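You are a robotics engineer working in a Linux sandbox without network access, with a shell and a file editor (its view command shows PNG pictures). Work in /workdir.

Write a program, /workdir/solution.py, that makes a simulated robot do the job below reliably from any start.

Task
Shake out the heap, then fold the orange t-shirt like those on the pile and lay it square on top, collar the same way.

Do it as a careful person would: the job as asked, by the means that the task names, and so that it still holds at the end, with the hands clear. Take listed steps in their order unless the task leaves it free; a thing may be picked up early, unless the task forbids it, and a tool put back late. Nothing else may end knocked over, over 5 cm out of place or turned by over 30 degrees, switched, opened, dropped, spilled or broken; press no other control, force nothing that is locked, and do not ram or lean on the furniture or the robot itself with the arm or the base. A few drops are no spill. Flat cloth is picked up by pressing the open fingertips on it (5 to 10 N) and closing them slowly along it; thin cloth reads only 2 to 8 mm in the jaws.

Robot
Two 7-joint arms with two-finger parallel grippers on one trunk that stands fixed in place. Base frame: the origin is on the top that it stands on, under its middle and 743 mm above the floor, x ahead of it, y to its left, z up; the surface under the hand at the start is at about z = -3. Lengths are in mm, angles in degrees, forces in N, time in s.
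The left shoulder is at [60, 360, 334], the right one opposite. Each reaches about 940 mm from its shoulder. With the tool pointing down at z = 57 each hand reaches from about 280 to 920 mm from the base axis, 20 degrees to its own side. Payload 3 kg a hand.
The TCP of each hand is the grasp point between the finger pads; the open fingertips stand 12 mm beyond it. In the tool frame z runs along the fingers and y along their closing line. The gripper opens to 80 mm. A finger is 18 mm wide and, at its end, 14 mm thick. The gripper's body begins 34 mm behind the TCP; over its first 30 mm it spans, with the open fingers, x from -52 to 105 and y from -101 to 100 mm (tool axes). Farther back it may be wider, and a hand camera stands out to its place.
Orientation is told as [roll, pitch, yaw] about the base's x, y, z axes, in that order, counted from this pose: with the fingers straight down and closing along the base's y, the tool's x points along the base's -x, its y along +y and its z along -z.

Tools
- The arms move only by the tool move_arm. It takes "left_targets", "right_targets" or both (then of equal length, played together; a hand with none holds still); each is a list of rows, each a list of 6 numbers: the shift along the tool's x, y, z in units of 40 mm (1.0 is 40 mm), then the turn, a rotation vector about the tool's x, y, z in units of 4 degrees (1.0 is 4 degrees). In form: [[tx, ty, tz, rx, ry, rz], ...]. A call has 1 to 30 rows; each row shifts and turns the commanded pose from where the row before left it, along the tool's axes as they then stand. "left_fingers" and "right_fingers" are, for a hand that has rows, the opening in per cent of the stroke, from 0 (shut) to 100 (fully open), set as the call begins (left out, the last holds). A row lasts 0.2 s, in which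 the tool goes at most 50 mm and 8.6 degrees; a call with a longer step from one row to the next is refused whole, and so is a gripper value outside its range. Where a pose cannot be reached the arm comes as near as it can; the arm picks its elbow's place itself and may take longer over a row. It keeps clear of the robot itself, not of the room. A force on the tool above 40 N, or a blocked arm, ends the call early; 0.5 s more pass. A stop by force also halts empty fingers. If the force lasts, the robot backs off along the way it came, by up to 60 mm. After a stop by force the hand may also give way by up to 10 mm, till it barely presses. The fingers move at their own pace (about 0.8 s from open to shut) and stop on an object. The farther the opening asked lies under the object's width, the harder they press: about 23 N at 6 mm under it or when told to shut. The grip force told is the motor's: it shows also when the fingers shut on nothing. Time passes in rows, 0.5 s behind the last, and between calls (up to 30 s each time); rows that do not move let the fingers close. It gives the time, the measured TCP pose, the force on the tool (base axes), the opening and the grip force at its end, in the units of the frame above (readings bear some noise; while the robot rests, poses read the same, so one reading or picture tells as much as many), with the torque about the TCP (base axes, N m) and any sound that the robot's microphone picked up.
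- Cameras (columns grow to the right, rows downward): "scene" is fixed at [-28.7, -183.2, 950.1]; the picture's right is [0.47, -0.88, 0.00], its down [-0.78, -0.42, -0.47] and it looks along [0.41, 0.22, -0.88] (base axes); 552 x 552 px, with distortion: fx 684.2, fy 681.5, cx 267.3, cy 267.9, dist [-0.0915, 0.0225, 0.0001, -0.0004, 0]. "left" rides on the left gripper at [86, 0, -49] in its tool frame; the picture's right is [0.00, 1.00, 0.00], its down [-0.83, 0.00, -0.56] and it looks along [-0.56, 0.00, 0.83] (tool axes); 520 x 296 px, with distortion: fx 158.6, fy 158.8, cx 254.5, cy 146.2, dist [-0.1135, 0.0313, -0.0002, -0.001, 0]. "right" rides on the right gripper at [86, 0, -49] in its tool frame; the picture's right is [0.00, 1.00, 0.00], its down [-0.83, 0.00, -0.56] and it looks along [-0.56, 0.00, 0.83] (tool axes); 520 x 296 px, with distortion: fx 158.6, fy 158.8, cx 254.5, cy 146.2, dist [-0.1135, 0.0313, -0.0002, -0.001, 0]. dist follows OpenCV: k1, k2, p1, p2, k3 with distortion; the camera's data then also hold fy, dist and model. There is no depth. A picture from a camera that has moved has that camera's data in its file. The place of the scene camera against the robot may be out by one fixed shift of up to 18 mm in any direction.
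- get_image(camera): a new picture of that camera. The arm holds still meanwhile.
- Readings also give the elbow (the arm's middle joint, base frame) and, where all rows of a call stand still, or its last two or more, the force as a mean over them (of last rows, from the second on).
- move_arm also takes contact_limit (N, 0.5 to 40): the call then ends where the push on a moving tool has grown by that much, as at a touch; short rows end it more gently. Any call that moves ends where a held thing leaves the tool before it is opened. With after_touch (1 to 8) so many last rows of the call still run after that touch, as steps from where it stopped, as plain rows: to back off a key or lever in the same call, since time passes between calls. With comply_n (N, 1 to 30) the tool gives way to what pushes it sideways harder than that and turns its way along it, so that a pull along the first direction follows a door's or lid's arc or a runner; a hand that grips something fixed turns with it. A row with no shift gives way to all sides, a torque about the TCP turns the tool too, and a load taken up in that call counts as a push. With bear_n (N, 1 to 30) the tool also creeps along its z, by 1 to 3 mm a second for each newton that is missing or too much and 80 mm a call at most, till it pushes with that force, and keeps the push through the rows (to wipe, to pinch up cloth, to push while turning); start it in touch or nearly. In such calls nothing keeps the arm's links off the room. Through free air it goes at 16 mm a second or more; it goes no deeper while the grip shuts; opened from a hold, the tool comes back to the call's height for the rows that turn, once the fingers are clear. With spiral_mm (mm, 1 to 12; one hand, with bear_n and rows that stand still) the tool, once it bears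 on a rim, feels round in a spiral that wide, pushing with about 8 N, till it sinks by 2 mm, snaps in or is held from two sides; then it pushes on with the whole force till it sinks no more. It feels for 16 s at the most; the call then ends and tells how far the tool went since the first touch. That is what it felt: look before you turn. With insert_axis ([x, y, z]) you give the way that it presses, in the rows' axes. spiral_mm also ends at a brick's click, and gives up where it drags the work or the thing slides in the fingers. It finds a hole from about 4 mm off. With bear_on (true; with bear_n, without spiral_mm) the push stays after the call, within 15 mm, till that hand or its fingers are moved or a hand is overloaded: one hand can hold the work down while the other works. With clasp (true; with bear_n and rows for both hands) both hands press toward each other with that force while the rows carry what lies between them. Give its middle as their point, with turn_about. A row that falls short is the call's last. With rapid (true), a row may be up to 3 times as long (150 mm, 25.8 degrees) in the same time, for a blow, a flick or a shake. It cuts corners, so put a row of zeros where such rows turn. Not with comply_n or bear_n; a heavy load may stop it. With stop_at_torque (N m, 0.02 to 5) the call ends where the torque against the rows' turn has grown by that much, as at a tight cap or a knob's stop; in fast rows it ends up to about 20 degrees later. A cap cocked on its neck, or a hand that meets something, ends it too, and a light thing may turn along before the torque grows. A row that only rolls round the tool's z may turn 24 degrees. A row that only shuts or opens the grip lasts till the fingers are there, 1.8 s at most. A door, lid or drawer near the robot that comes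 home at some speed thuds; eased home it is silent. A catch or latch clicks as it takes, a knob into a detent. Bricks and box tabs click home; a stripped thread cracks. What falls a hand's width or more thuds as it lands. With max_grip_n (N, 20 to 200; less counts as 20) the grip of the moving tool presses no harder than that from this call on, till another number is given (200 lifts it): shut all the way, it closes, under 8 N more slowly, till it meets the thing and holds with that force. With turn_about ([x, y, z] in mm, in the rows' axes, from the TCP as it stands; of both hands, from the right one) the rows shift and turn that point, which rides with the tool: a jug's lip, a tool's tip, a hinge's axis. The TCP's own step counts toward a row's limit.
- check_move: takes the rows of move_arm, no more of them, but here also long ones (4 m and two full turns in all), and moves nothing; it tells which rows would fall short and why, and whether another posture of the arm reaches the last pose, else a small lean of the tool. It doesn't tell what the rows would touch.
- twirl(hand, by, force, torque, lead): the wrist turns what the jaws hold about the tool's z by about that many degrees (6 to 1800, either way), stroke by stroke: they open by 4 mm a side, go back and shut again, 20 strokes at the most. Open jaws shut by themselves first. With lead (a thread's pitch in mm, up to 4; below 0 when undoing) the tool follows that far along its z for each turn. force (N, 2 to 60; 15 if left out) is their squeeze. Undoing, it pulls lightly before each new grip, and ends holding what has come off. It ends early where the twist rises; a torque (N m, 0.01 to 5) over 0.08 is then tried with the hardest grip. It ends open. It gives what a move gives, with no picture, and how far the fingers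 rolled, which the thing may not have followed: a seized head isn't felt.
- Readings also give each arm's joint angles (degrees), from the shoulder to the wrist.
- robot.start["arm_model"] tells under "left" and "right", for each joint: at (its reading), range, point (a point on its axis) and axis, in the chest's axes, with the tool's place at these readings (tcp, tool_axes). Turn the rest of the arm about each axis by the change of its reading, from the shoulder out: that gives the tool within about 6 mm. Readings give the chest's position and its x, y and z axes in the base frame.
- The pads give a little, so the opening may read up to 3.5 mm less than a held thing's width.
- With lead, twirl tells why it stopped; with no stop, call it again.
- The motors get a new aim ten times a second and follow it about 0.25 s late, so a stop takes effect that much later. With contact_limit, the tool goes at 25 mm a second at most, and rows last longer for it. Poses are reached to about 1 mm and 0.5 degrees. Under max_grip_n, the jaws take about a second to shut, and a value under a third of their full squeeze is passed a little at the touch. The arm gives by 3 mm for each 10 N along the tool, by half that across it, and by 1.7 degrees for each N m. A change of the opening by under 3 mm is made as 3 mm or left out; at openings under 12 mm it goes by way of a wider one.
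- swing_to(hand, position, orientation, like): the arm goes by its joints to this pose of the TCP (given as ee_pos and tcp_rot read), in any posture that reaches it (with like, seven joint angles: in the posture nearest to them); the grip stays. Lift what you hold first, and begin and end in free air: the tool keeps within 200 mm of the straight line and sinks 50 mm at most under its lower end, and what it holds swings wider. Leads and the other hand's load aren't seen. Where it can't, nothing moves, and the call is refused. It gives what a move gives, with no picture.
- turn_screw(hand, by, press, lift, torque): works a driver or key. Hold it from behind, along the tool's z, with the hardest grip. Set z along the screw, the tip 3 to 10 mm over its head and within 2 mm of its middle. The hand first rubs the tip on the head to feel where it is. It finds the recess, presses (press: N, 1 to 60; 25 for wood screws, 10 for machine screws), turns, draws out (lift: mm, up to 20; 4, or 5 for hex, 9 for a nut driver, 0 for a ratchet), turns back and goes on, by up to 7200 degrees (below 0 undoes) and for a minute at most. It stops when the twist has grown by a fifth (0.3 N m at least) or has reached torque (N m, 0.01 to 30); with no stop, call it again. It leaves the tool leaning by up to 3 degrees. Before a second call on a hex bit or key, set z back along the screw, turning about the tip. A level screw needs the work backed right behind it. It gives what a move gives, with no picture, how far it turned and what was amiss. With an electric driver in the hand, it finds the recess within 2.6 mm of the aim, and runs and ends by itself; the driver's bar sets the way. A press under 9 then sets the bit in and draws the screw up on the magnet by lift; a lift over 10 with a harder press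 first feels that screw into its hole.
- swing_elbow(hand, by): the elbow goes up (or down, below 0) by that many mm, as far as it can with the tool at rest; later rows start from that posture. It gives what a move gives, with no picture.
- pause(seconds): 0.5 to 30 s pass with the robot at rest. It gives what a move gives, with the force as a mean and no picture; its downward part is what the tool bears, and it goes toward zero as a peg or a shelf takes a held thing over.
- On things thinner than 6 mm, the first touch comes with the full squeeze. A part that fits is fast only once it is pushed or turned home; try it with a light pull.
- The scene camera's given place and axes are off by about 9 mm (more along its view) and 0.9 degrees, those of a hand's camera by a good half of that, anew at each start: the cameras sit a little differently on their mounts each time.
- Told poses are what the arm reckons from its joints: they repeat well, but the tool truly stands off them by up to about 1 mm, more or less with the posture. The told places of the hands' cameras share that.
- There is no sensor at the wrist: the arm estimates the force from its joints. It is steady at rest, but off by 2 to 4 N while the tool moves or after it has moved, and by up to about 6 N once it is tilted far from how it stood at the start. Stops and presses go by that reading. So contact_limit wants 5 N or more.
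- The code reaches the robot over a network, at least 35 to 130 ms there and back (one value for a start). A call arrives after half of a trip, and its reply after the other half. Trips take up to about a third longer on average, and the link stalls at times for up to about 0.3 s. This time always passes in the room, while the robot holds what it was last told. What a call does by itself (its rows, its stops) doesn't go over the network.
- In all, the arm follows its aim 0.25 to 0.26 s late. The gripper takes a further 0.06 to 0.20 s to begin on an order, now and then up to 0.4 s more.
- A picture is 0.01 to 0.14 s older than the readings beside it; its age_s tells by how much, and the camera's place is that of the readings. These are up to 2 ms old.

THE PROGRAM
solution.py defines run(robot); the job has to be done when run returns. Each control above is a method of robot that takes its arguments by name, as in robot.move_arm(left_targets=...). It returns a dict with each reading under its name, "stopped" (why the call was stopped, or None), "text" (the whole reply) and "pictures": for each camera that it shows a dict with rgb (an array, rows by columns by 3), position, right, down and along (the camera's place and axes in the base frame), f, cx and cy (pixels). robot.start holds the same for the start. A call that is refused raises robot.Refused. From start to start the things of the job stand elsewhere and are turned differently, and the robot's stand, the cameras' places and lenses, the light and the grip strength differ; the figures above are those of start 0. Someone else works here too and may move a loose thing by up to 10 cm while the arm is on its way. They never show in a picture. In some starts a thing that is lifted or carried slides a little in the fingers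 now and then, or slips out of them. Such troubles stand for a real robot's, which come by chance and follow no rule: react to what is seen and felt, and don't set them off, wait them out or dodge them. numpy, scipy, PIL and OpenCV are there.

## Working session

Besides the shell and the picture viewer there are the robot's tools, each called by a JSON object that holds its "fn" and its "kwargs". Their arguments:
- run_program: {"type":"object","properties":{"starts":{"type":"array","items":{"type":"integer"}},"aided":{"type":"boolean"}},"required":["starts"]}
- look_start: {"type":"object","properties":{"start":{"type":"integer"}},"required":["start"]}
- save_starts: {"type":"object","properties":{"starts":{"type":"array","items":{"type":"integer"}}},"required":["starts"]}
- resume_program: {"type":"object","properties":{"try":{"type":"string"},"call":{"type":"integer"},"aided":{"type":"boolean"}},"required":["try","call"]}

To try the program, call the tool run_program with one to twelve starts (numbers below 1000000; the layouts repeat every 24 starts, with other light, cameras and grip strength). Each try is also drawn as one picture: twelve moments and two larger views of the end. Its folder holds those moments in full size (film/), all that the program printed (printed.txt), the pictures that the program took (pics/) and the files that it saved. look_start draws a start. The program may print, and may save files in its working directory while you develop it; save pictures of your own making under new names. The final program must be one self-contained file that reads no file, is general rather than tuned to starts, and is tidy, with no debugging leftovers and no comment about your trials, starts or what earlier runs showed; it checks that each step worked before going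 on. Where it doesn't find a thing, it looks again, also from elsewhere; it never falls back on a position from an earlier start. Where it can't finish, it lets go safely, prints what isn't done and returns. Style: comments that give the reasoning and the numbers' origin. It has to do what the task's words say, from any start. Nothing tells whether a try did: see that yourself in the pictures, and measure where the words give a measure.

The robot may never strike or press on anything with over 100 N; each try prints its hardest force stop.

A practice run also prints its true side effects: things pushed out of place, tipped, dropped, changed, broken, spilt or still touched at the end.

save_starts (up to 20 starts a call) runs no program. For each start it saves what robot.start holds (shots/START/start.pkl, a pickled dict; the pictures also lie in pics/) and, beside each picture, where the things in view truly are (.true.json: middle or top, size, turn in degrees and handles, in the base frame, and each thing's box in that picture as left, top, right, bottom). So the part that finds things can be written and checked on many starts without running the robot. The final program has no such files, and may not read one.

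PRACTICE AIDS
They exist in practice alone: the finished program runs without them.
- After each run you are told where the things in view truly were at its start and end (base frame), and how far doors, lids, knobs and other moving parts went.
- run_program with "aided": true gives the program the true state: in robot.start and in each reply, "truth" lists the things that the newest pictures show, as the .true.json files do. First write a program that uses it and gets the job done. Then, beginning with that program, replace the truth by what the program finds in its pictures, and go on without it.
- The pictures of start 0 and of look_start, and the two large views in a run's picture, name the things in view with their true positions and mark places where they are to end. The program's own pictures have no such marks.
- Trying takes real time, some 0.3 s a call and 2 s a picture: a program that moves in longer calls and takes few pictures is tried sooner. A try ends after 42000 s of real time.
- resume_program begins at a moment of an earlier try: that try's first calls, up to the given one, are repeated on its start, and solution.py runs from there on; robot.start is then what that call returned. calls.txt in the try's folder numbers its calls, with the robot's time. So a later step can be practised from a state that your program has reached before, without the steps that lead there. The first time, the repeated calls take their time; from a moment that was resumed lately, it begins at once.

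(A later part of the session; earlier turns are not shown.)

{"fn": "resume_program", "kwargs": {"try": "023_start239", "call": 169, "aided": true}}

```text
start 239: the program ran to its end; ended at 353 s after 29 calls; force stops 0; side effects: small tee pile was pushed out of place; small tee pile was pushed out of place; picture: runs/032_start239/film.png
truly, at the start (base frame, mm): orange t-shirt middle [167.0, 23.0, 32.0], its own corners (two of the hem, then the upper outer ends) [[230.0, 4.0, -2.0], [160.0, -2.0, -2.0], [95.0, 93.0, 1.0], [170.0, 67.0, -2.0]], the middle of its top edge [174.0, 53.0, 65.0], 17% lying open; folded orange t-shirt middle [332.0, -362.0, 28.0], turned -52.0 degrees; folded orange t-shirt middle [349.0, -368.0, 7.0], turned -55.0 degrees
truly, at the end (base frame, mm): orange t-shirt middle [384.0, 116.0, 9.0], its own corners (two of the hem, then the upper outer ends) [[494.0, 176.0, 1.0], [490.0, 1.0, 3.0], [412.0, 31.0, 14.0], [413.0, 146.0, 2.0]], the middle of its top edge [500.0, 150.0, 0.0], 30% lying open
```

{"fn": "resume_program", "kwargs": {"try": "023_start239", "call": 169, "aided": true}}

```text
start 239: the program ran to its end; ended at 329 s after 12 calls; force stops 0; side effects: small tee pile was pushed out of place; small tee pile was pushed out of place; picture: runs/033_start239/film.png
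truly, at the start (base frame, mm): orange t-shirt middle [167.0, 23.0, 32.0], its own corners (two of the hem, then the upper outer ends) [[230.0, 4.0, -2.0], [160.0, -2.0, -2.0], [95.0, 93.0, 1.0], [170.0, 67.0, -2.0]], the middle of its top edge [174.0, 53.0, 65.0], 17% lying open; folded orange t-shirt middle [332.0, -362.0, 28.0], turned -52.0 degrees; folded orange t-shirt middle [349.0, -368.0, 7.0], turned -55.0 degrees
truly, at the end (base frame, mm): orange t-shirt middle [580.0, -89.0, 9.0], its own corners (two of the hem, then the upper outer ends) [[689.0, -38.0, 10.0], [706.0, -184.0, 14.0], [590.0, -178.0, 13.0], [524.0, -47.0, 8.0]], the middle of its top edge [697.0, -56.0, 5.0], 29% lying open; folded orange t-shirt middle [297.0, -191.0, 28.0], turned -76.0 degrees; folded orange t-shirt middle [309.0, -247.0, 7.0], turned -70.0 degrees
AttributeError("'NoneType' object has no attribute 'items'")
```

```bash
cd /workdir; grep -hv "t=\|swing" runs/03[23]*/log.txt | cut -c1-150; python3 dev/snaps.py /tmp/a.png 5 1.65 runs/03[23]*/snap*{hang,wide}*; REACH=220 NOFIT=1 python3 dev/show.py /tmp/b.png 5 312 runs/032_start239 runs/033_start239:1:; python3 -c "
import cv2,numpy as np
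a,b=cv2.imread('/tmp/a.png'),cv2.imread('/tmp/b.png');w=max(a.shape[1],b.shape[1])
cv2.imwrite('view/a.jpg',np.vstack([np.pad(x,((0,0),(0,w-x.shape[1]),(0,0))) for x in(a,b)]))"
```

```text
[2s] LOOK 1 ([[689.0, -38.0, 10.0], [706.0, -184.0, 14.0], [590.0, -178.0, 13.0], [524.0, -47.0, 8.0]], [697.0, -56.0, 5.0], 0.29, 31.0)
[2s] rect [586.7 -93.8  11.8 229.6 227.5]
[554s] LOOK 2 ([[494.0, 176.0, 1.0], [490.0, 1.0, 3.0], [412.0, 31.0, 14.0], [413.0, 146.0, 2.0]], [500.0, 150.0, 0.0], 0.3, 35.0)
[554s] rect [387.5 112.1  10.5 232.4 229.8]
[554s] [-12.5   2.1]
[2s] LOOK 1 ([[689.0, -38.0, 10.0], [706.0, -184.0, 14.0], [590.0, -178.0, 13.0], [524.0, -47.0, 8.0]], [697.0, -56.0, 5.0], 0.29, 31.0)
[2s] rect [586.7 -93.8  11.8 229.6 227.5]
[7s] SWING right [ 516.5 -207.6  137.7   11.8   -9.     5. ] it found no way there; nothing moved
[7s] SWING right [ 516.5 -207.6  137.7   11.8   -9.     5. ] it found no way there; nothing moved
[7s] SWING right [ 516.5 -207.6  137.7   11.8   -9.     5. ] it found no way there; nothing moved
[10s] SWING right [ 516.5 -207.6  137.7   11.8   -9.     5. ] it found no way there; nothing moved
[10s] SWING right [ 516.5 -207.6  137.7   11.8   -9.     5. ] it found no way there; nothing moved
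[22s] CHECK left hand would fall short: row 3, 4, 5 (row 3: the arm would meet the other arm; short by 64.0 mm and 2.0 degrees; another posture of the
[22s] Traceback (most recent call last):
  File "solution.py", line 1170, in run
    pinch2(job,ways,o,22,f.x*.5,'p')
    ~~~~~~^^^^^^^^^^^^^^^^^^^^^^^^^^
  File "solution.py", line 1124, in pinch2
    arms.follow(above(thickness+4),GENTLE,opening); arms.touch(above(-14)); pass
                ~~~~~^^^^^^^^^^^^^
  File "solution.py", line 1123, in <lambda>
    above=lambda height:{h:raised(w[0],job.table_z+FINGERTIP+height-w[0,2]) for h,w in ways.items()}
                                                                                       ^^^^^^^^^^
AttributeError: 'NoneType' object has no attribute 'items'
```

View /workdir/view/a.jpg

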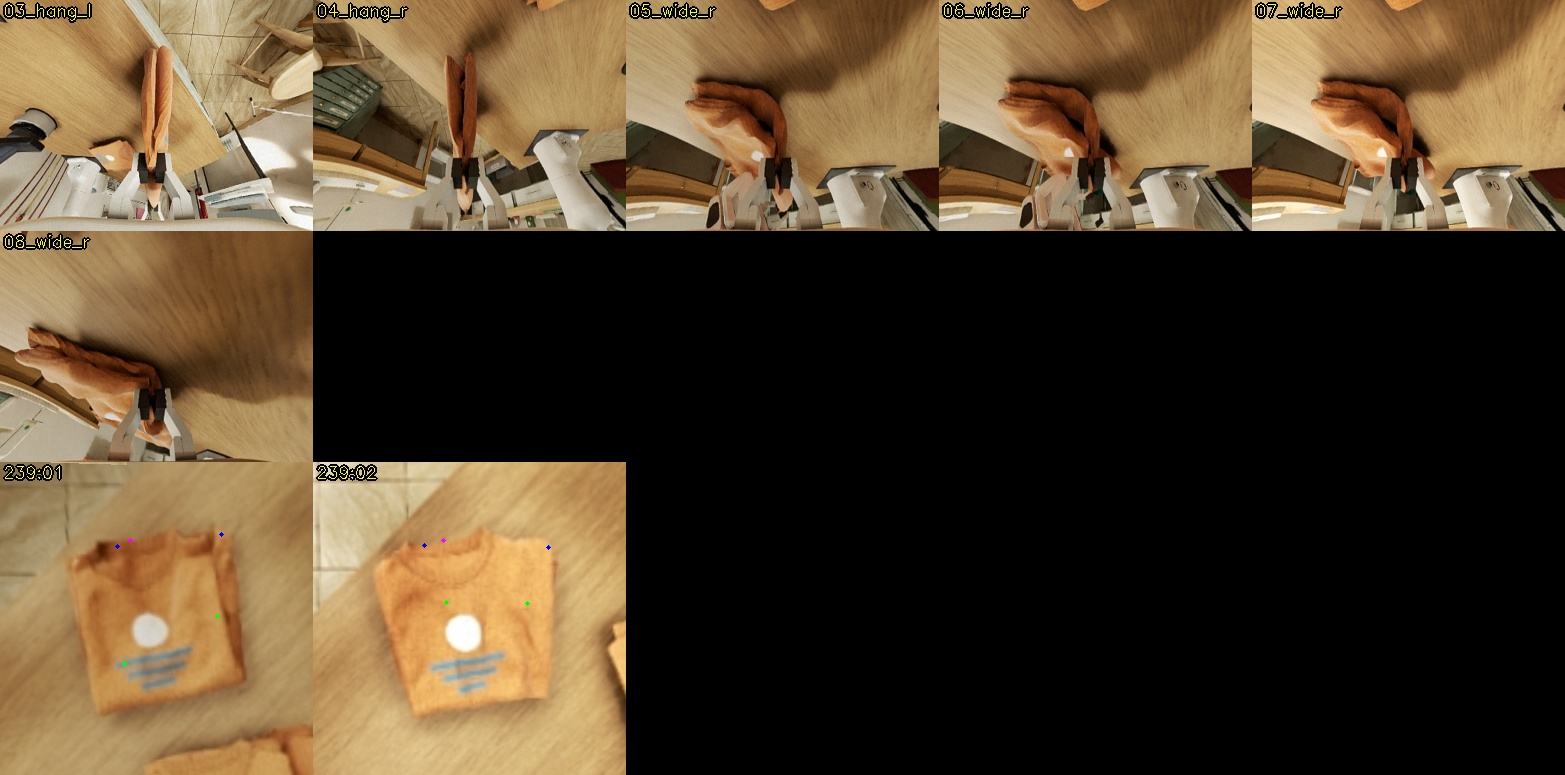

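```bash
cd /workdir; cp -r src src_old1; cat > /tmp/q.py <<'E'
import sys; sys.path.insert(0,'/workdir/dev')
from show import *
g=Grid((235,0),320,.8); im=np.full(g.shape+(3,),255,np.uint8)
for f,col in zip(['011_start87/look04','011_start87/look06','011_start87/look08','011_start239/look04','011_start144/look08','011_start59/look07'],[(255,0,0),(255,150,0),(0,150,0),(0,0,255),(200,0,200),(0,180,180)]):
    d=loadlook('runs/'+f+'.pkl'); c=find_cloth(d['V'],d['table'],d['z'],d['pile']); F=fit_lie(c).frame
    v=optimize.least_squares(lambda v:depth_in_shirt(Frame(v[:2],v[2]).to_local(c.edge)),[*F.origin,F.angle],loss='cauchy',f_scale=6).x; F=Frame(v[:2],v[2])
    for p in F.to_local(c.edge): cv2.circle(im,tuple(np.int32(g.index(p)[::-1]).tolist()),1,col,-1)
    t=d['truth']['shirt']; print(F.to_local(np.array(t['own_corners']+[t['neck']])[:,:2]).round().tolist())
cv2.polylines(im,[np.int32(g.index(SHIRT)[:,::-1])],True,(0,0,0))
for x in range(0,501,50):
    for y in range(-300,301,50): cv2.circle(im,tuple(np.int32(g.index((x,y))[::-1]).tolist()),1,(120,120,120),-1)
cv2.imwrite('view/a.jpg',im[::-1,::-1])
E
python3 /tmp/q.py
```

```text
[[13.0, 183.0], [4.0, -158.0], [358.0, -229.0], [346.0, 264.0], [446.0, 5.0]]
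[[16.0, 175.0], [3.0, -162.0], [331.0, -192.0], [327.0, 180.0], [442.0, 13.0]]
[[-3.0, -177.0], [13.0, 155.0], [321.0, 205.0], [344.0, -169.0], [451.0, 12.0]]
[[10.0, -169.0], [15.0, 135.0], [342.0, 201.0], [351.0, -253.0], [444.0, 2.0]]
[[-6.0, -145.0], [11.0, 171.0], [331.0, 218.0], [347.0, -207.0], [456.0, -19.0]]
[[3.0, -169.0], [36.0, 138.0], [350.0, 249.0], [359.0, -254.0], [366.0, 0.0]]
```

View /workdir/view/a.jpg

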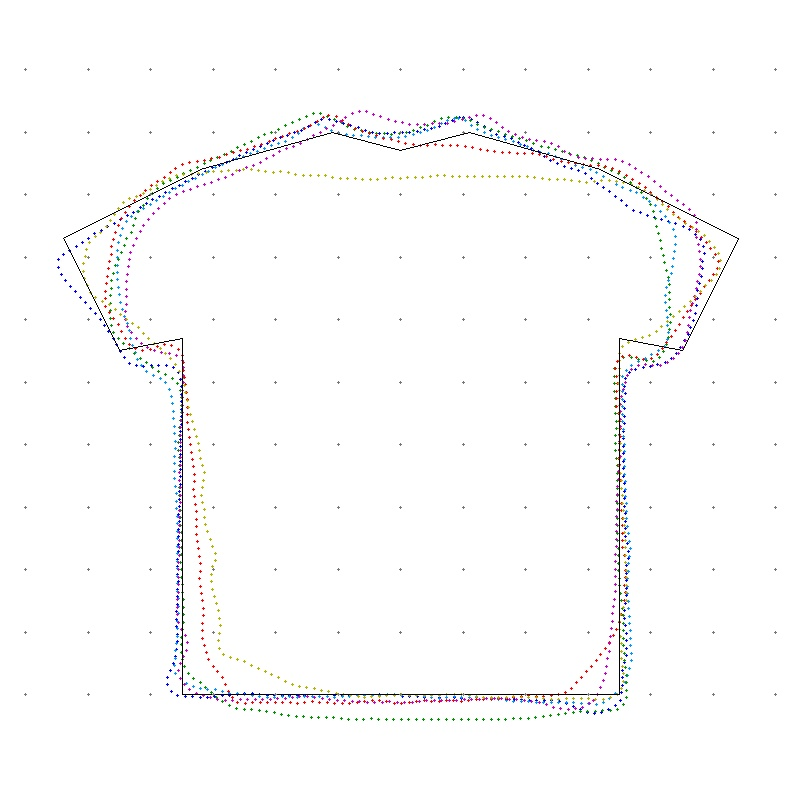

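```bash
cd /workdir && cat > /tmp/e.py <<'E'
import sys; sys.path.insert(0,'dev')
from ed import *
sub(B,'import functools\n','import contextlib\nimport functools\n')
sub(B,'''@ np.array([self.x, self.y]).T

''','''@ np.array([self.x, self.y]).T

    def moved(self, local, turn=0):
        return Frame(self.to_base(local), self.angle + turn)

    def offset_of(self, other):
        """The move that takes this frame to another."""
        return self.to_local(other.origin), wrap(other.angle - self.angle)

    @property
    def place(self):
        return np.append(self.origin, self.angle)

    @classmethod
    def at(cls, place):
        return cls(place[:2], place[2])

''')
# ---- arms
sub(A,'''    back = (shoulder - flange) * [1, 1, 0]
''','''    back = unit((shoulder - flange) * [1, 1, 0]) + 0.3 * UP       # roughly along the forearm
''')
between(A,'''    turn = np.maximum(abs(wrist_turn''','''    # A hand that is low''','''    turn = wrist_turn(hand, poses)
    turn += wrap(angle_of(np.einsum("...i,...ij->...j", wrist - poses[..., :3], axes)) - turn)
    turn = np.maximum(abs(turn), abs(bearing(hand, poses[..., :3] - HAND_LENGTH * axes[..., 2])))
''')
between(A,'def margin(ways):','def posture','''def clearances(ways):
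    """How far the arms keep from their joints' ends, the mast and each other, pose by pose."""
    shapes, slacks = zip(*(arm_shape(hand, way) for hand, way in ways.items()))
    gaps = [gap(shape, (MAST_BALLS[:, :3], MAST_BALLS[:, 3])) for shape in shapes]
    # A hand meets its own shoulder from the narrow side.
    gaps += [gap((at[..., :7, :], radii[:7]), (at[..., -4:, :], radii[-4:] - 25)) for at, radii in shapes]
    gaps += [gap(*shapes)] if len(shapes) == 2 else []
    return gaps + list(slacks)


def margin(ways):
    """The least clearance along the ways; a hand that has none is parked."""
    return functools.reduce(np.minimum, clearances({hand: ways.get(hand, PARKED[hand][None]) for hand in HANDS})).min(-1)


def underside(poses):
    """The lowest corners of a hand's body and camera."""
    return poses[..., None, :3] + HAND_CORNERS @ np.swapaxes(tool_axes(poses), -1, -2)


''')
sub(A,'''range(170, 900, 60)], float)
''','''range(170, 900, 60)], float)
HAND_CORNERS = np.array([[*xy, -34] for xy in [*box(-32, 32, -100, 100), (105, 0), (-52, 0)]])
''')
sub(A,'''    def touch(self, goals):''','''    def rise(self, hands, height):
        """Lift the hands straight to a height, or as near to it as they come."""
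        with contextlib.suppress(Trouble):
            self.follow({hand: raised(self.pose(hand), max(height - self.pose(hand)[2], 0)) for hand in hands}, CALM)

    def touch(self, goals):''')
between(A,'''    def travel(self''',None,'''    def swing_past_mast(self, hand, goal):
        """Swing to a pose, by way of the gap beside the mast if the direct way is barred."""
        behind = min(self.pose(hand)[0], goal[0]) < 60
        return self.swing(hand, goal) or (behind and self.swing(hand, IN_GAP[hand]) and self.swing(hand, goal))

    def travel(self, goals):
        """Swing empty hands to these poses, which also brings the elbows back up."""
        due = {hand: unwound(hand, goals.get(hand, PARKED[hand]))[0] for hand in HANDS}
        for aside in (None, None, *HANDS, None):
            if aside in due:
                self.swing_past_mast(aside, PARKED[aside])
            for hand in sorted(due, key=lambda hand: (hand == aside, hand in goals)):
                if norm(self.pose(hand) - due[hand]) < 5 or self.swing_past_mast(hand, due[hand]):
                    del due[hand]
            if not due:
                return
        raise Trouble("the arms are in each other's way")


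''')
sub(A,'''ROW_TIME = 0.2''','''IN_GAP = {hand: pose((50, 150 * SIDE[hand]), 480, -87 * SIDE[hand]) for hand in HANDS}
ROW_TIME = 0.2''')
# ---- vision
sub(V,'PILE_HEIGHT = 40','PILE_HEIGHT = 42')
sub(V,'''def find_pile(views, table_z, grid, allowed, angles=range(0, 360, 10)):
    """The top shirt of the pile, roughly: a cloth rectangle that bears the print."""
''','''def find_print(views, z, guess, reach):
    """The frame of a folded shirt within reach of a guess, by its print; None if that isn't seen."""
    def orange(xy):
        return mean_seen(np.clip([view.on_plane("orange", xy, z) for view in views], -1.3, 0.6), 0.6)

    grid = Grid(guess.origin, reach + 110, 4)
    rough, _ = best_match(grid, orange(grid.xy) - 0.6, print_pattern, 132, guess.angle + np.arange(-42, 43, 6))
    local = Grid((-42, 0), 68, 2).xy
    x, y = local[..., 0], local[..., 1]
    ink = np.any([np.hypot(x - DISC_X, y) < DISC_RADIUS] + [(abs(x - at) < 5) & (abs(y) < half) for at, half in BARS], 0)

    def unlike(place, blur):
        maps = (ndimage.gaussian_filter(np.float32(m), blur).ravel() for m in (ink, orange(Frame.at(place).to_base(local))))
        return np.dot(*(unit(m - m.mean()) for m in maps))

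    place = rough.place
    for blur in (4, 1.5):
        fit = optimize.minimize(unlike, place, blur, "Nelder-Mead",
                                options={"initial_simplex": place + 5 * np.eye(4, 3), "xatol": 0.1})
        place = fit.x
    return Frame.at(place) if fit.fun < -0.65 else None


def find_pile(views, table, table_z):
    """The top shirt of the pile, roughly: a cloth rectangle that bears the print."""
    grid = Grid(table.origin, 760, 6)
    allowed = depth_in_box(table.to_local(grid.xy), TABLE_SIZE) > -20
''')
sub(V,'return best_match(grid, orange, pile, 210, angles)','return best_match(grid, orange, pile, 210, range(0, 360, 10))[0]')
# ---- shirt
between(S,'# The flat shirt, measured','class Cloth:','''class Shape:
    """An outline that the shirt should have at some stage, in its own frame."""

    def __init__(self, outline):
        self.outline, self.edge = outline, outline_points(outline, 12)
        self.middle = self.edge.mean(0)
        self.grid = Grid(self.middle, 400, 2)
        self.depth_map = self.grid.depth_in(self.grid.fill(outline))

    def depth(self, local):
        return self.grid.sample(self.depth_map, local)

    def fit(self, cloth, guess):
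        return Frame.at(optimize.least_squares(lambda place: self.depth(Frame.at(place).to_local(cloth.edge)),
                                               guess.place, loss="cauchy", f_scale=8).x)

    def flaw(self, cloth, frame):
        """How far the cloth sticks out of this outline or falls short of it; sleeves may."""
        body = self.edge[abs(self.edge[:, 1]) <= HEM[1]]
        return -min(self.depth(frame.to_local(cloth.edge)).min(),
                    cloth.grid.sample(cloth.depth, frame.to_base(body)).min())


# The flat shirt, measured in top-down maps; x runs from the hem to the collar.
HEM, ARMPIT, CUFF_LOW, CUFF, SHOULDER_SEAM, NECK = HALF_SHIRT = np.array(
    [[0, 177], [277, 177], [275, 222], [355, 265], [430, 160], [468, 55]], float)
PRINT = np.array([300.0, 0])
MIRROR = np.array([1, -1])
CREASE = PILE_SIZE[1] / 2         # the side folds lie so far from the middle
FLAT = Shape(np.vstack([HALF_SHIRT, [[456, 0]], HALF_SHIRT[::-1] * MIRROR]))
ONE_SIDE_IN = {side: Shape(np.minimum(FLAT.outline, (np.inf, CREASE)) * (1, side)) for side in (1, -1)}
STRIP = Shape(np.clip(FLAT.outline, -CREASE, (np.inf, CREASE)))
PACKET = Shape(box(-0.5, 0.5, -0.5, 0.5) * PILE_SIZE)


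''')
sub(S,'''    def __init__(self, grid, mask, orange):
        self.grid, self.mask, self.orange = grid, mask, orange
''','''    def __init__(self, grid, mask, orange):
        self.grid, self.mask, self.orange = grid, mask, orange
''')
sub(S,'''    def ends(self):''','''    def corner(self, near, outward):
        """The point of the outline that juts out most in a direction, near a given one."""
        apart = self.edge - near
        return self.edge[np.argmax(apart @ outward - norm(apart) ** 2 / 90)]

    def edge_from(self, frame, start, toward):
        """Where a ray from inside leaves the cloth, all in a frame's own axes."""
        ray = start + np.arange(400)[:, None] * np.asarray(toward)
        return ray[np.argmax(self.grid.sample(self.depth, frame.to_base(ray)) < 0)]

    def cut_off(self):
        """The points of the outline at which the pictures end."""
        return self.edge[self.grid.sample(self.grid.depth_in(np.isnan(self.orange)), self.edge) > -6]

    def ends(self):''')
between(S,'    def print_area','class Lie','''    def shows_print(self):
        return ((self.depth > 10) & (self.orange < -0.2)).sum() * self.grid.cell ** 2 > 400


''')
s=open(S).read().replace('SHIRT_MIDDLE','FLAT.middle').replace('depth_in_shirt','FLAT.depth').replace('SHIRT_EDGE','FLAT.edge').replace('_FLAT.xy[::2, ::2][_FLAT_DEPTH[::2, ::2] > 0]','FLAT.grid.xy[::4, ::4][FLAT.depth_map[::4, ::4] > 0]'); open(S,'w').write(s)
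E
python3 /tmp/e.py
cat > src/40_plan.py <<'E'
# ---------------------------------------------------------------- where there is room

# Plans count heights from the table. A "hold" is a pair of poses, left and right of a heading;
# a "place" is a frame as [x, y, angle]; a "merit" is the least room that is left, in mm.
AMPLE = 30                        # more room than this is no better
OVERHANG = 35                     # so much cloth may hang over the table's edge
FINGER_ROOM = 32                  # open fingers need flat table this far round the TCP
ON_TABLE = FINGERTIP + 2          # the TCP's height in a pinch
STEP_OFF = 25                     # opening fingers step ahead, or the rear one pushes the cloth back
ROBOT_FEET = (box(-100, 135, 275, 445), box(-100, 135, -445, -275), 52 * heading(np.arange(0, 360, 30)))
FOOT_PLATES = (box(-110, 160, 260, 460), box(-110, 160, -460, -260))      # thin: cloth may lie on them


def hold(points, z, angle, tilt=0):
    """Poses for two hands at points to the left and right of a heading, closing along it.

    The cameras point away from each other. A positive tilt points the fingertips ahead.
    """
    sides = np.array([1, -1])
    z, angle, tilt = (np.asarray(v, float)[..., None] for v in (z, angle, tilt))
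    span = norm(np.diff(points, axis=-2))
    # Hands that are close lean apart, to make room for the wrists.
    return pose(points, z, angle - 90 * sides, np.interp(span, (0, 1, 180, 250), (0, -9, -9, 0)), tilt * sides)


def pinch_at(left, right):
    """A series of one hold, on the table, closing across the line between its points."""
    points = np.array([left, right], float)
    return hold(points, ON_TABLE, angle_of(points[0] - points[1]) - 90)[None]


def abreast(middle, angle, span):
    half = left_of(heading(angle)) * np.asarray(span)[..., None] / 2
    return np.stack([middle + half, middle - half], -2)


def manned(holds):
    """The ways for each choice of hands that could go through a series of holds.

    Holds whose two points coincide are for one hand.
    """
    count = 1 if np.allclose(holds[..., 0, :2], holds[..., 1, :2]) else 2
    for hands in (HANDS, HANDS[::-1]):
        ways = [(hand, leaned(hand, unwound(hand, holds[..., side, :]))) for side, hand in enumerate(hands)]
        yield from map(dict, itertools.combinations(ways, count))


def in_places(local, places):
    """Points or poses of a local frame in the base frame, for each place of that frame."""
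    places = places.reshape(places.shape[:-1] + (1,) * (local.ndim - 1) + (3,))
    ahead = heading(places[..., 2])
    xy = places[..., :2] + local[..., :1] * ahead + local[..., 1:2] * left_of(ahead)
    if local.shape[-1] == 2:
        return xy
    return pose(xy, local[..., 2], local[..., 3] + places[..., 2], local[..., 4], local[..., 5])


def probes_of(outline):
    edge = outline_points(outline, 30)
    return np.vstack([outline, edge, (edge[::2] + edge.mean(0)) / 2])


def best_places(rate, fresh):
    """Search about the given places for the best ones at each heading; gives their merits too."""
    dice = np.random.default_rng(0)
    places, merits = np.zeros((0, 3)), np.zeros(0)
    for spread in (30, 15, 8, 0):
        places, merits = np.vstack([places, fresh]), np.append(merits, rate(fresh))
        order, sector = np.argsort(-merits), places[:, 2] % 360 // 10
        keep = np.concatenate([order[sector[order] == k][:6] for k in range(36)])
        keep = keep[merits[keep] > merits.max() - 70]
        places, merits = places[keep], merits[keep]
        fresh = dice.choice(places, 600) + spread * dice.normal(size=(600, 3)) * [1, 1, 0.3]
    return places, merits


class Room:
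    """Where on the table cloth can lie and be pinched."""

    def __init__(self, table, pile):
        grid = self.grid = Grid(table.origin, 790, 8)
        on_table = depth_in_box(table.to_local(grid.xy), TABLE_SIZE)
        from_robot = -grid.depth_in(grid.fill(*ROBOT_FEET))
        from_things = np.minimum(from_robot, -grid.depth_in(grid.fill(pile.to_base(PILE_OUTLINE))))
        self.pile = pile
        self.for_cloth = np.float32(np.minimum(on_table + OVERHANG, from_things))
        self.for_packet = np.minimum(on_table + OVERHANG, from_robot)
        self.for_fingers = np.min([on_table, from_things, -grid.depth_in(grid.fill(*FOOT_PLATES))], 0) - FINGER_ROOM
        ahead = self.for_fingers - norm(grid.xy - (400, 0)) / 2
        self.middle = grid.xy[np.unravel_index(ahead.argmax(), grid.shape)]

    def over_pile(self, poses, height=PILE_HEIGHT):
        """How far a hand's body keeps from the pile. Heights are better known, so they count more."""
        corners = underside(poses)
        beside = -depth_in_box(self.pile.to_local(corners[..., :2]), PILE_SIZE) - 30
        return np.maximum(beside, 4 * (corners[..., 2] - height - 2)).min(-1)

    def margin(self, ways):
        return np.min([margin(ways), *(self.over_pile(way).min(-1) for way in ways.values())], axis=0)

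    def lying(self, outline, places):
        return self.grid.sample(self.for_cloth, in_places(probes_of(outline), places)).min(-1)

    def holding(self, holds, places):
        holds = in_places(holds, places)
        reach = np.max([self.margin(ways) for ways in manned(holds)], axis=0)
        return np.minimum(self.grid.sample(self.for_fingers, holds[..., 0, :, :2]).min(-1), reach)

    def places(self, outline, later):
        """The best places to lay an outline in; later(places) rates what is to be done there."""
        grid, angles, rooms = self.grid, np.arange(0, 360, 10), []
        for angle in angles:
            cells = np.int32(np.round(Frame((0, 0), angle).to_base(probes_of(outline)) / grid.cell))
            kernel = np.zeros((2 * abs(cells).max() + 1,) * 2, np.uint8)
            kernel[tuple(cells.T + abs(cells).max())] = 1
            rooms.append(cv2.erode(self.for_cloth, kernel, borderValue=-999))
        turn, row, column = np.nonzero(rooms > np.minimum(np.max(rooms) - 50, 0))
        roomy = np.random.default_rng(0).permutation(np.column_stack([grid.xy[row, column], angles[turn]]))

        def rate(places):
            merits = np.minimum([self.lying(outline, places), later(places)], AMPLE)
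            return 0.8 * merits.min(0) + 0.2 * merits.max(0)

        return best_places(rate, roomy[:1500])


# ---------------------------------------------------------------- plans for shaking out

DRAG = 40                         # hanging cloth is dragged so far as it is laid, to draw it out
HANGING = 6                       # the pose of a lay's way at which the cloth hangs free
DIAGONAL = 545                    # from a grip at a cuff to the hem's far corner


def lay_plans(room, points, angle, middle, length, width, places, merits):
    """Scored ways that take the cloth up at one or two points, let it hang and lay it down.

    A place is where the hands let go, a width apart, and the heading on which they get there.
    """
    start = points.mean(0)
    hang = places[:, :2] - (length + DRAG) * heading(places[:, 2])
    # It is first peeled up toward its own middle, so that it isn't dragged over anything.
    carried = np.array([0, 0, 0, 0.25, 0.5, 0.75, 1, 1, 1, 1, 1, 1, 1])
    laid = np.array([0, 0.5, 0.85, 1, 1 + STEP_OFF / (length + DRAG)])
    xy = (start + middle) / 2 + carried[:, None] * (hang - (start + middle) / 2)[:, None]
    xy[:, :2] = start
    xy[:, -5:] += laid[:, None] * (places[:, :2] - hang)[:, None]
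    top = length + PILE_HEIGHT + 25
    z = [ON_TABLE, 55, *top * np.array([0.55, 0.8, 0.95, 1, 1, 1]), *np.interp(laid, (0, 1), (length + 15, 28))]
    spans = np.where(np.arange(len(z)) <= HANGING, norm(points[0] - points[-1]), width)
    plans = []
    for turn in ((places[:, 2] - angle) % 360 - extra for extra in (0, 360)):
        angles = angle + carried * turn[:, None]
        for ways in manned(hold(abreast(xy, angles, spans), z, angles)):
            at_pinch = room.margin({hand: way[0, :1] for hand, way in ways.items()})
            if at_pinch > -20:
                reach = room.margin({hand: way[:, 2:] for hand, way in ways.items()})
                scores = np.minimum(merits, 2 * reach - 10) + min(at_pinch, 10) - abs(turn) / 20
                plans += [(scores[k], {hand: way[k] for hand, way in ways.items()})
                          for k in np.argsort(-scores)[:3] if reach[k] > -15]
    return plans


def plans_by_tip(room, cloth, tips):
    """Hung from one point, the shirt is drawn into a strip whose far end is a corner."""
    places = room.places(box(-DIAGONAL, 20, -100, 100), lambda places: np.min(
        [room.holding(pinch_at((0, 0), (-490, y)), places) for y in (-70, 70)], axis=0))
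    for tip in tips:
        yield [(score - abs(askew) / 2, ways) for askew in (0, -45, 45, 90) for score, ways in
               lay_plans(room, cloth.inside(tip, 16)[None], angle_of(tip - cloth.middle) + 90 + askew,
                         cloth.middle, DIAGONAL - 15, 0, *places)]


def plans_by_ends(room, cloth):
    """Drawn taut between two corners, the shirt hangs flat but for one fold."""
    points = np.array([cloth.inside(end, 14) for end in cloth.ends()])
    # The other corners then lie about 330 behind the hands and 120 to 160 from the middle.
    half = np.array([[10, 290], [-150, 270], [-340, 165]])
    next_grips = [((0, 260), (-315, 120)), ((0, -260), (-315, -120)), ((-325, 160), (-325, -160))]
    places = room.places(np.vstack([half, half[::-1] * MIRROR]), lambda places: np.min(
        [room.holding(pinch_at(*pair), places) for pair in next_grips], axis=0))
    return [plan for pair in (points, points[::-1]) for plan in
            lay_plans(room, pair, angle_of(pair[0] - pair[1]) - 90, cloth.middle, 320, DIAGONAL, *places)]


# Corners with the direction in which they jut out, and pairs of them that the whole shirt can
# hang from, with a cost: from the shoulders, the sleeves tend to flop over.
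CORNERS = {"hem": (HEM, heading(140)), "cuff": (CUFF, heading(80)), "shoulder": (SHOULDER_SEAM - (-4, 14), heading(20))}
EDGES = ((("hem", -1), ("hem", 1), 0), (("shoulder", 1), ("shoulder", -1), 15),
         (("hem", 1), ("cuff", 1), 10), (("cuff", -1), ("hem", -1), 10))


def plans_by_edge(room, cloth, lie):
    """Hung from both ends of an edge, the shirt comes to lie flat; it is to lie on its front."""
    def later(places):
        sides = np.minimum(side_fold_merits(room, places), AMPLE)
        again = room.holding(pinch_at(HEM - (-18, 18), (HEM - (-18, 18)) * MIRROR), places)
        return np.maximum(sides.max(0) + np.clip(sides.min(0), -80, 0) / 8, np.minimum(again, 0) - 30)

    frames, merits = room.places(FLAT.outline, later)
    front_up = cloth.shows_print() == (lie.past_fold(PRINT) < 0)
    plans = []
    for *ends, cost in EDGES:
        corners, outward = np.stack([np.array(CORNERS[name]) * (1, side) for name, side in ends], 1)
        grips = corners - 24 * outward
        if ((lie.overlap(grips) > -15) & (abs(lie.past_fold(grips)) > 25)).any():
            continue          # a pinch there would catch another part of the shirt as well
        points = np.array([cloth.inside(cloth.corner(corner, unit(corner - grip)) + grip - corner, 14)
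                           for corner, grip in zip(lie.place(corners), lie.place(grips))])
        for flips in (False, True):
            pair, lying = (points[::-1], grips[::-1] * MIRROR) if flips else (points, grips)
            turn = angle_of(lying[0] - lying[1]) - 90
            length = ((lying[0] - FLAT.outline) @ heading(turn)).max()
            places = np.column_stack([in_places(lying.mean(0), frames), frames[:, 2] + turn])
            plans += [(score - cost - 50 * (flips != front_up), ways) for score, ways in
                      lay_plans(room, pair, angle_of(pair[0] - pair[1]) - 90, cloth.middle, length,
                                norm(grips[0] - grips[1]) + 20, places, merits)]
    return plans


# ---------------------------------------------------------------- plans for folding

SIDE_GRIPS_X = (22, 335)          # the hem's corner and the sleeve
SIDE_BITE, END_BITE = 24, 30      # the inner finger comes down so far in from the cloth's edge
BESIDE = 10                       # and the outer one so far beside it


def fold_holds(edges, crease, angle, bite, drop):
    """Holds that take two points of the cloth's edge over a crease, toward a heading."""
    ahead = heading(angle)
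    edges = edges[np.argsort(-edges @ left_of(ahead))]
    radius = (crease - edges) @ ahead - bite / 4
    swung = np.array([0, 0, 0.85, 1.15, 1.85, 2, 2])[:, None]
    along = np.maximum(swung * radius, bite)
    along[0] = (bite - BESIDE) / 2
    along[-1] += STEP_OFF
    # Tilted ahead, the outer finger reaches the table beside the cloth and gets under its edge.
    holds = hold(edges + along[..., None] * ahead, FINGERTIP + drop, angle, [5, 5, 0, -5, -15, -15, -15])
    # The path is lower than a circle, so that the flap stays slack and doesn't lift the rest.
    holds[..., 2] += 0.8 * (1 - abs(swung - 1)) * (radius - bite / 2)
    holds[0, :, 2] = ON_TABLE + 2
    return holds


def side_fold(side, half_widths, bite=SIDE_BITE):
    edges = np.column_stack([SIDE_GRIPS_X, side * np.asarray(half_widths)])
    return fold_holds(edges, (0, side * CREASE), -90 * side, bite, 13)


def side_fold_merits(room, places):
    return np.array([room.holding(side_fold(side, (HEM[1], 250))[[0, 2, -1]], places) for side in (1, -1)])


def slide_plans(room, frame, outline, press, later, lead=None):
    """Scored ways that press on the cloth and slide it, to where later(places) is good enough.

    Cloth that reaches far from the fingers can only be pulled, in the direction lead.
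    """
    here, shares = frame.place, np.linspace(0, 1, 5)[:, None]

    def paths(places):
        return here + shares * (places - here)[:, None]

    def rate(places):
        merits = [later(places), room.lying(outline, paths(places)[:, 2:]).min(-1) + 15,
                  room.holding(press, places), np.full(len(places), AMPLE)]
        moves = frame.to_local(in_places(outline, places)) - outline
        if lead is not None:
            merits.append((moves @ lead - 0.7 * abs(moves @ left_of(lead))).min(-1) + AMPLE)
        return np.min(merits, axis=0) - norm(moves).mean(-1) / 12

    spreads = np.repeat([[30, 30, 8], [90, 90, 25], [200, 200, 90]], 500, axis=0)
    places, merits = best_places(rate, here + spreads * np.random.default_rng(0).normal(size=spreads.shape))
    plans = []
    for ways in manned(in_places(press[0], paths(places))):
        scores = merits + 2 * np.minimum(room.margin(ways), 0)
        plans += [(scores[k], {hand: way[k] for hand, way in ways.items()}) for k in np.argsort(-scores)[:3]]
    return plans


# ---------------------------------------------------------------- plans for stacking

# The folded shirt, the "packet", is always held at its folded edge, where no layer can escape.
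PACKET_THICKNESS = 16
ON_PILE = PILE_HEIGHT + FINGERTIP + 14        # the TCP's height as it lets go over the pile
OVER_PILE = 5                     # the pose of a carry's way at which the packet hangs by the pile
AXLE = 195                        # a dragged packet follows like a trailer with its axle so far back


def folded_edge(ys, inward):
    return np.array([[inward - PILE_SIZE[0] / 2, y] for y in ys])


def misplacement(packet, pile):
    """How far the packet's worst edge lies from the pile's."""
    return abs(pile.to_local(packet.to_base(PACKET.outline)) - PACKET.outline).max()


def eased(room, course, numbers, wanted):
    """A scored plan whose hands lean so that the arms keep a wanted margin all along.

    course(numbers) gives the ways and the costs of their numbers; each number is given as
    (first guess, least, most).
    """
    guess, least, most = np.reshape(numbers, (-1, 3)).T
    first, _ = course(guess)
    leans = np.array([(leaned(hand, way) - way)[:, 4:] for hand, way in first.items()])

    def leaning(values):
        ways, costs = course(values[:len(guess)])
        tilts = values[len(guess):].reshape(leans.shape)
        ways = {hand: way + np.pad(tilt, ((0, 0), (4, 0))) for (hand, way), tilt in zip(ways.items(), tilts)}
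        # A pinch needs both fingertips down, so its tilt is dear.
        return ways, [costs, tilts / 16, np.diff(tilts, axis=1) / 16, tilts[:, 0, 1] * 2]

    def shortfalls(values):
        ways, costs = leaning(values)
        ways = {hand: ndimage.zoom(way, ((3 * len(way) - 2) / len(way), 1), order=1, mode="nearest")
                for hand, way in ways.items()}
        rooms = clearances({hand: ways.get(hand, PARKED[hand][None]) for hand in HANDS})
        for hand, way in ways.items():
            rooms += [wanted + room.over_pile(way, PILE_HEIGHT + PACKET_THICKNESS),
                      wanted + 4 * (underside(way)[..., 2].min(-1) - PACKET_THICKNESS)]
            if len(ways) == 2 and SIDE[hand] * room.pile.origin[1] < 0:       # this arm passes before the mast
                rooms.append(8 * (SIDE[hand] * bearing(hand, elbow_and_wrist(hand, way)[1]) + 102))
        return np.concatenate([np.ravel(c) for c in costs] + [np.minimum(r - wanted, 0).ravel() / 2 for r in rooms])

    fit = optimize.least_squares(shortfalls, np.append(guess, leans), diff_step=None, max_nfev=25, ftol=1e-3,
                                 jac=lambda values: optimize.approx_fprime(values, shortfalls, 0.3),
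                                 x_scale=np.append(most - least, 90 + 0 * leans),
                                 bounds=(np.append(least, 0 * leans - 80), np.append(most, 0 * leans + 80)))
    log('eased', round(-norm(fit.fun)), fit.x[:len(guess)], list(first), fit.nfev, margin(leaning(fit.x)[0]))
    return -norm(fit.fun), leaning(fit.x)[0]


def carry_course(room, packet, hands, turned, quitter, numbers):
    """Two hands hang the packet from its corners and lay it on the pile, collar first.

    Where an arm can't follow, it may be laid short, on an arc, to be dragged on afterwards, and
    the quitter may let go at some height. A turned hand has its camera toward the other hand.
    """
    *detour, swerve, lift, short, bend, height = numbers
    arc = short / 160 * np.degrees(bend / 100)
    axle = AXLE - PILE_SIZE[0] / 2
    goal = room.pile.moved((axle, 0) + short * heading(arc / 2), arc).moved((-axle, 0))
    length, half = PILE_SIZE[0] - END_BITE / 2, CREASE - 18
    top = length + PILE_HEIGHT + 45
    turn = wrap(goal.angle - packet.angle)
    middles = np.vstack([packet.to_base(folded_edge([0], x)) for x in ((END_BITE - BESIDE) / 2, END_BITE, 140, 160)]
                        + [goal.to_base(folded_edge([0], x)) for x in
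                           (PILE_SIZE[0] + 40, 152, 0.75 * height + 10, END_BITE / 2, END_BITE / 2 - STEP_OFF)])
    middles = np.insert(middles, 4, middles[3:5].mean(0) + detour, axis=0)
    angles = packet.angle + 180 + np.array([0] * 4 + [turn / 2 + swerve] + [turn] * 5)
    z = [ON_TABLE + 6, 42, 0.75 * length + 12, top, top + lift, top + lift / 2,
         PILE_HEIGHT + 150, PILE_HEIGHT + height, ON_PILE, ON_PILE]
    holds = hold(abreast(middles, angles, 2 * half), z, angles, [-5, -5, 0, 0, 0, 0, 0, -5, -15, -15])
    ways = {}
    for hand, way, about in zip(hands, np.swapaxes(holds, 0, 1), turned):
        if hand == quitter:
            way[-2:] = raised(way[-3], 90)
        ways[hand] = unwound(hand, way * [1, 1, 1, 1, -1, -1] + [0, 0, 0, 180, 0, 0] if about else way)
    # The hanging packet has to pass the mast and the arms' feet, and to find room where it lands.
    sides = abreast(middles[3:7], angles[3:7], PILE_SIZE[1])
    swept = ndimage.zoom(sides, (4, 2, 1), order=1, mode="nearest").reshape(-1, 2)
    rooms = room.grid.sample(room.from_robot, swept) - 15, room.grid.sample(room.for_packet, goal.to_base(PACKET.edge[::3]))
    return ways, np.concatenate([np.minimum(np.concatenate(rooms), 0) / 5, np.array([*detour, 2 * swerve, lift]) / 60,
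                                 [short / 8, bend / 25, (height - 50) / 8]])


def carry_plans(room, packet):
    """Scored ways for the carry, from the plainest on; each takes some seconds to work out."""
    far_hand = max(HANDS, key=lambda hand: norm(room.pile.origin - SHOULDER[hand][:2]))
    numbers = [(0, -300, 300), (0, -300, 300), (0, -80, 80), (10, 0, 200), (1, 0, 260), (0, -100, 100), (55, 50, 100)]
    for quitter, turned, hands in itertools.product((None, far_hand), ((0, 0), (0, 1), (1, 0)), (HANDS, HANDS[::-1])):
        course = functools.partial(carry_course, room, packet, hands, turned, quitter)
        ways, _ = course(np.array(numbers)[:, 0])
        crossed = (ways["left"] - ways["right"])[[0, OVER_PILE], 1].min() < -60
        if not crossed and margin({hand: leaned(hand, way[:1]) for hand, way in ways.items()}) > -25:
            score, ways = eased(room, course, numbers, 15)
            yield score - 8 * bool(quitter), ways


def drag_plans(room, packet):
    """One hand drags the packet onto the pile by the middle of its folded edge."""
    start, end = (frame.to_base(folded_edge([0], END_BITE / 2))[0] for frame in (packet, room.pile))
    if (start - end) @ packet.x < 10:
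        return []
    distance, shares = norm(end - start), np.linspace(0, 1, 9)[:, None]

    def path(bow):
        return start + shares * (end - start) + bow * np.sin(np.pi * shares) * left_of(end - start)

    def askew(bow):
        angle = packet.angle
        for step in np.diff(path(bow), axis=0):
            angle -= np.degrees(step @ left_of(heading(angle)) / AXLE)
        return abs(wrap(angle - room.pile.angle))

    bow = min(np.linspace(-0.3, 0.3, 31), key=askew)
    if askew(bow) > 12 or (start - end) @ room.pile.x < 0.6 * distance:
        return []
    # Held lower, the drooping corners would catch on the pile's edge and push it along.
    from_ends = np.minimum(shares, 1 - shares)[:, 0] * distance
    heights = ON_PILE + np.where(shares[:, 0] < 0.5, min(distance / 3, 38), np.minimum(0.8 * from_ends, 38))
    on_pile = depth_in_box(room.pile.to_local(start), PILE_SIZE) > -15
    xy = np.vstack([packet.to_base(folded_edge([0], (END_BITE - BESIDE) / 2)), packet.to_base(folded_edge([0], END_BITE)),
                    path(bow), end - STEP_OFF * room.pile.x])
    z = [ON_TABLE + 6 + on_pile * PILE_HEIGHT, 42 + on_pile * 30, *heights, ON_PILE]
    angles = packet.angle + 180 + np.array([0, 0, *shares[:, 0], 1]) * wrap(room.pile.angle - packet.angle)
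    holds = hold(abreast(xy, angles, 0), z, angles, [-5, -5] + [0] * 8 + [-10, -10])
    options = [{hand: unwound(hand, holds[:, side])} for hand in HANDS for side in (0, 1)]
    return [eased(room, lambda _, ways=ways: (ways, []), [], 15) for ways in options if margin(ways) > -150]


E
sed -i 's/        self.pile = pile$/        self.pile, self.from_robot = pile, from_robot/; s/ diff_step=None,//' src/40_plan.py; python3 -c "import scipy; print(scipy.__version__)"
```

```text
1.16.1
```

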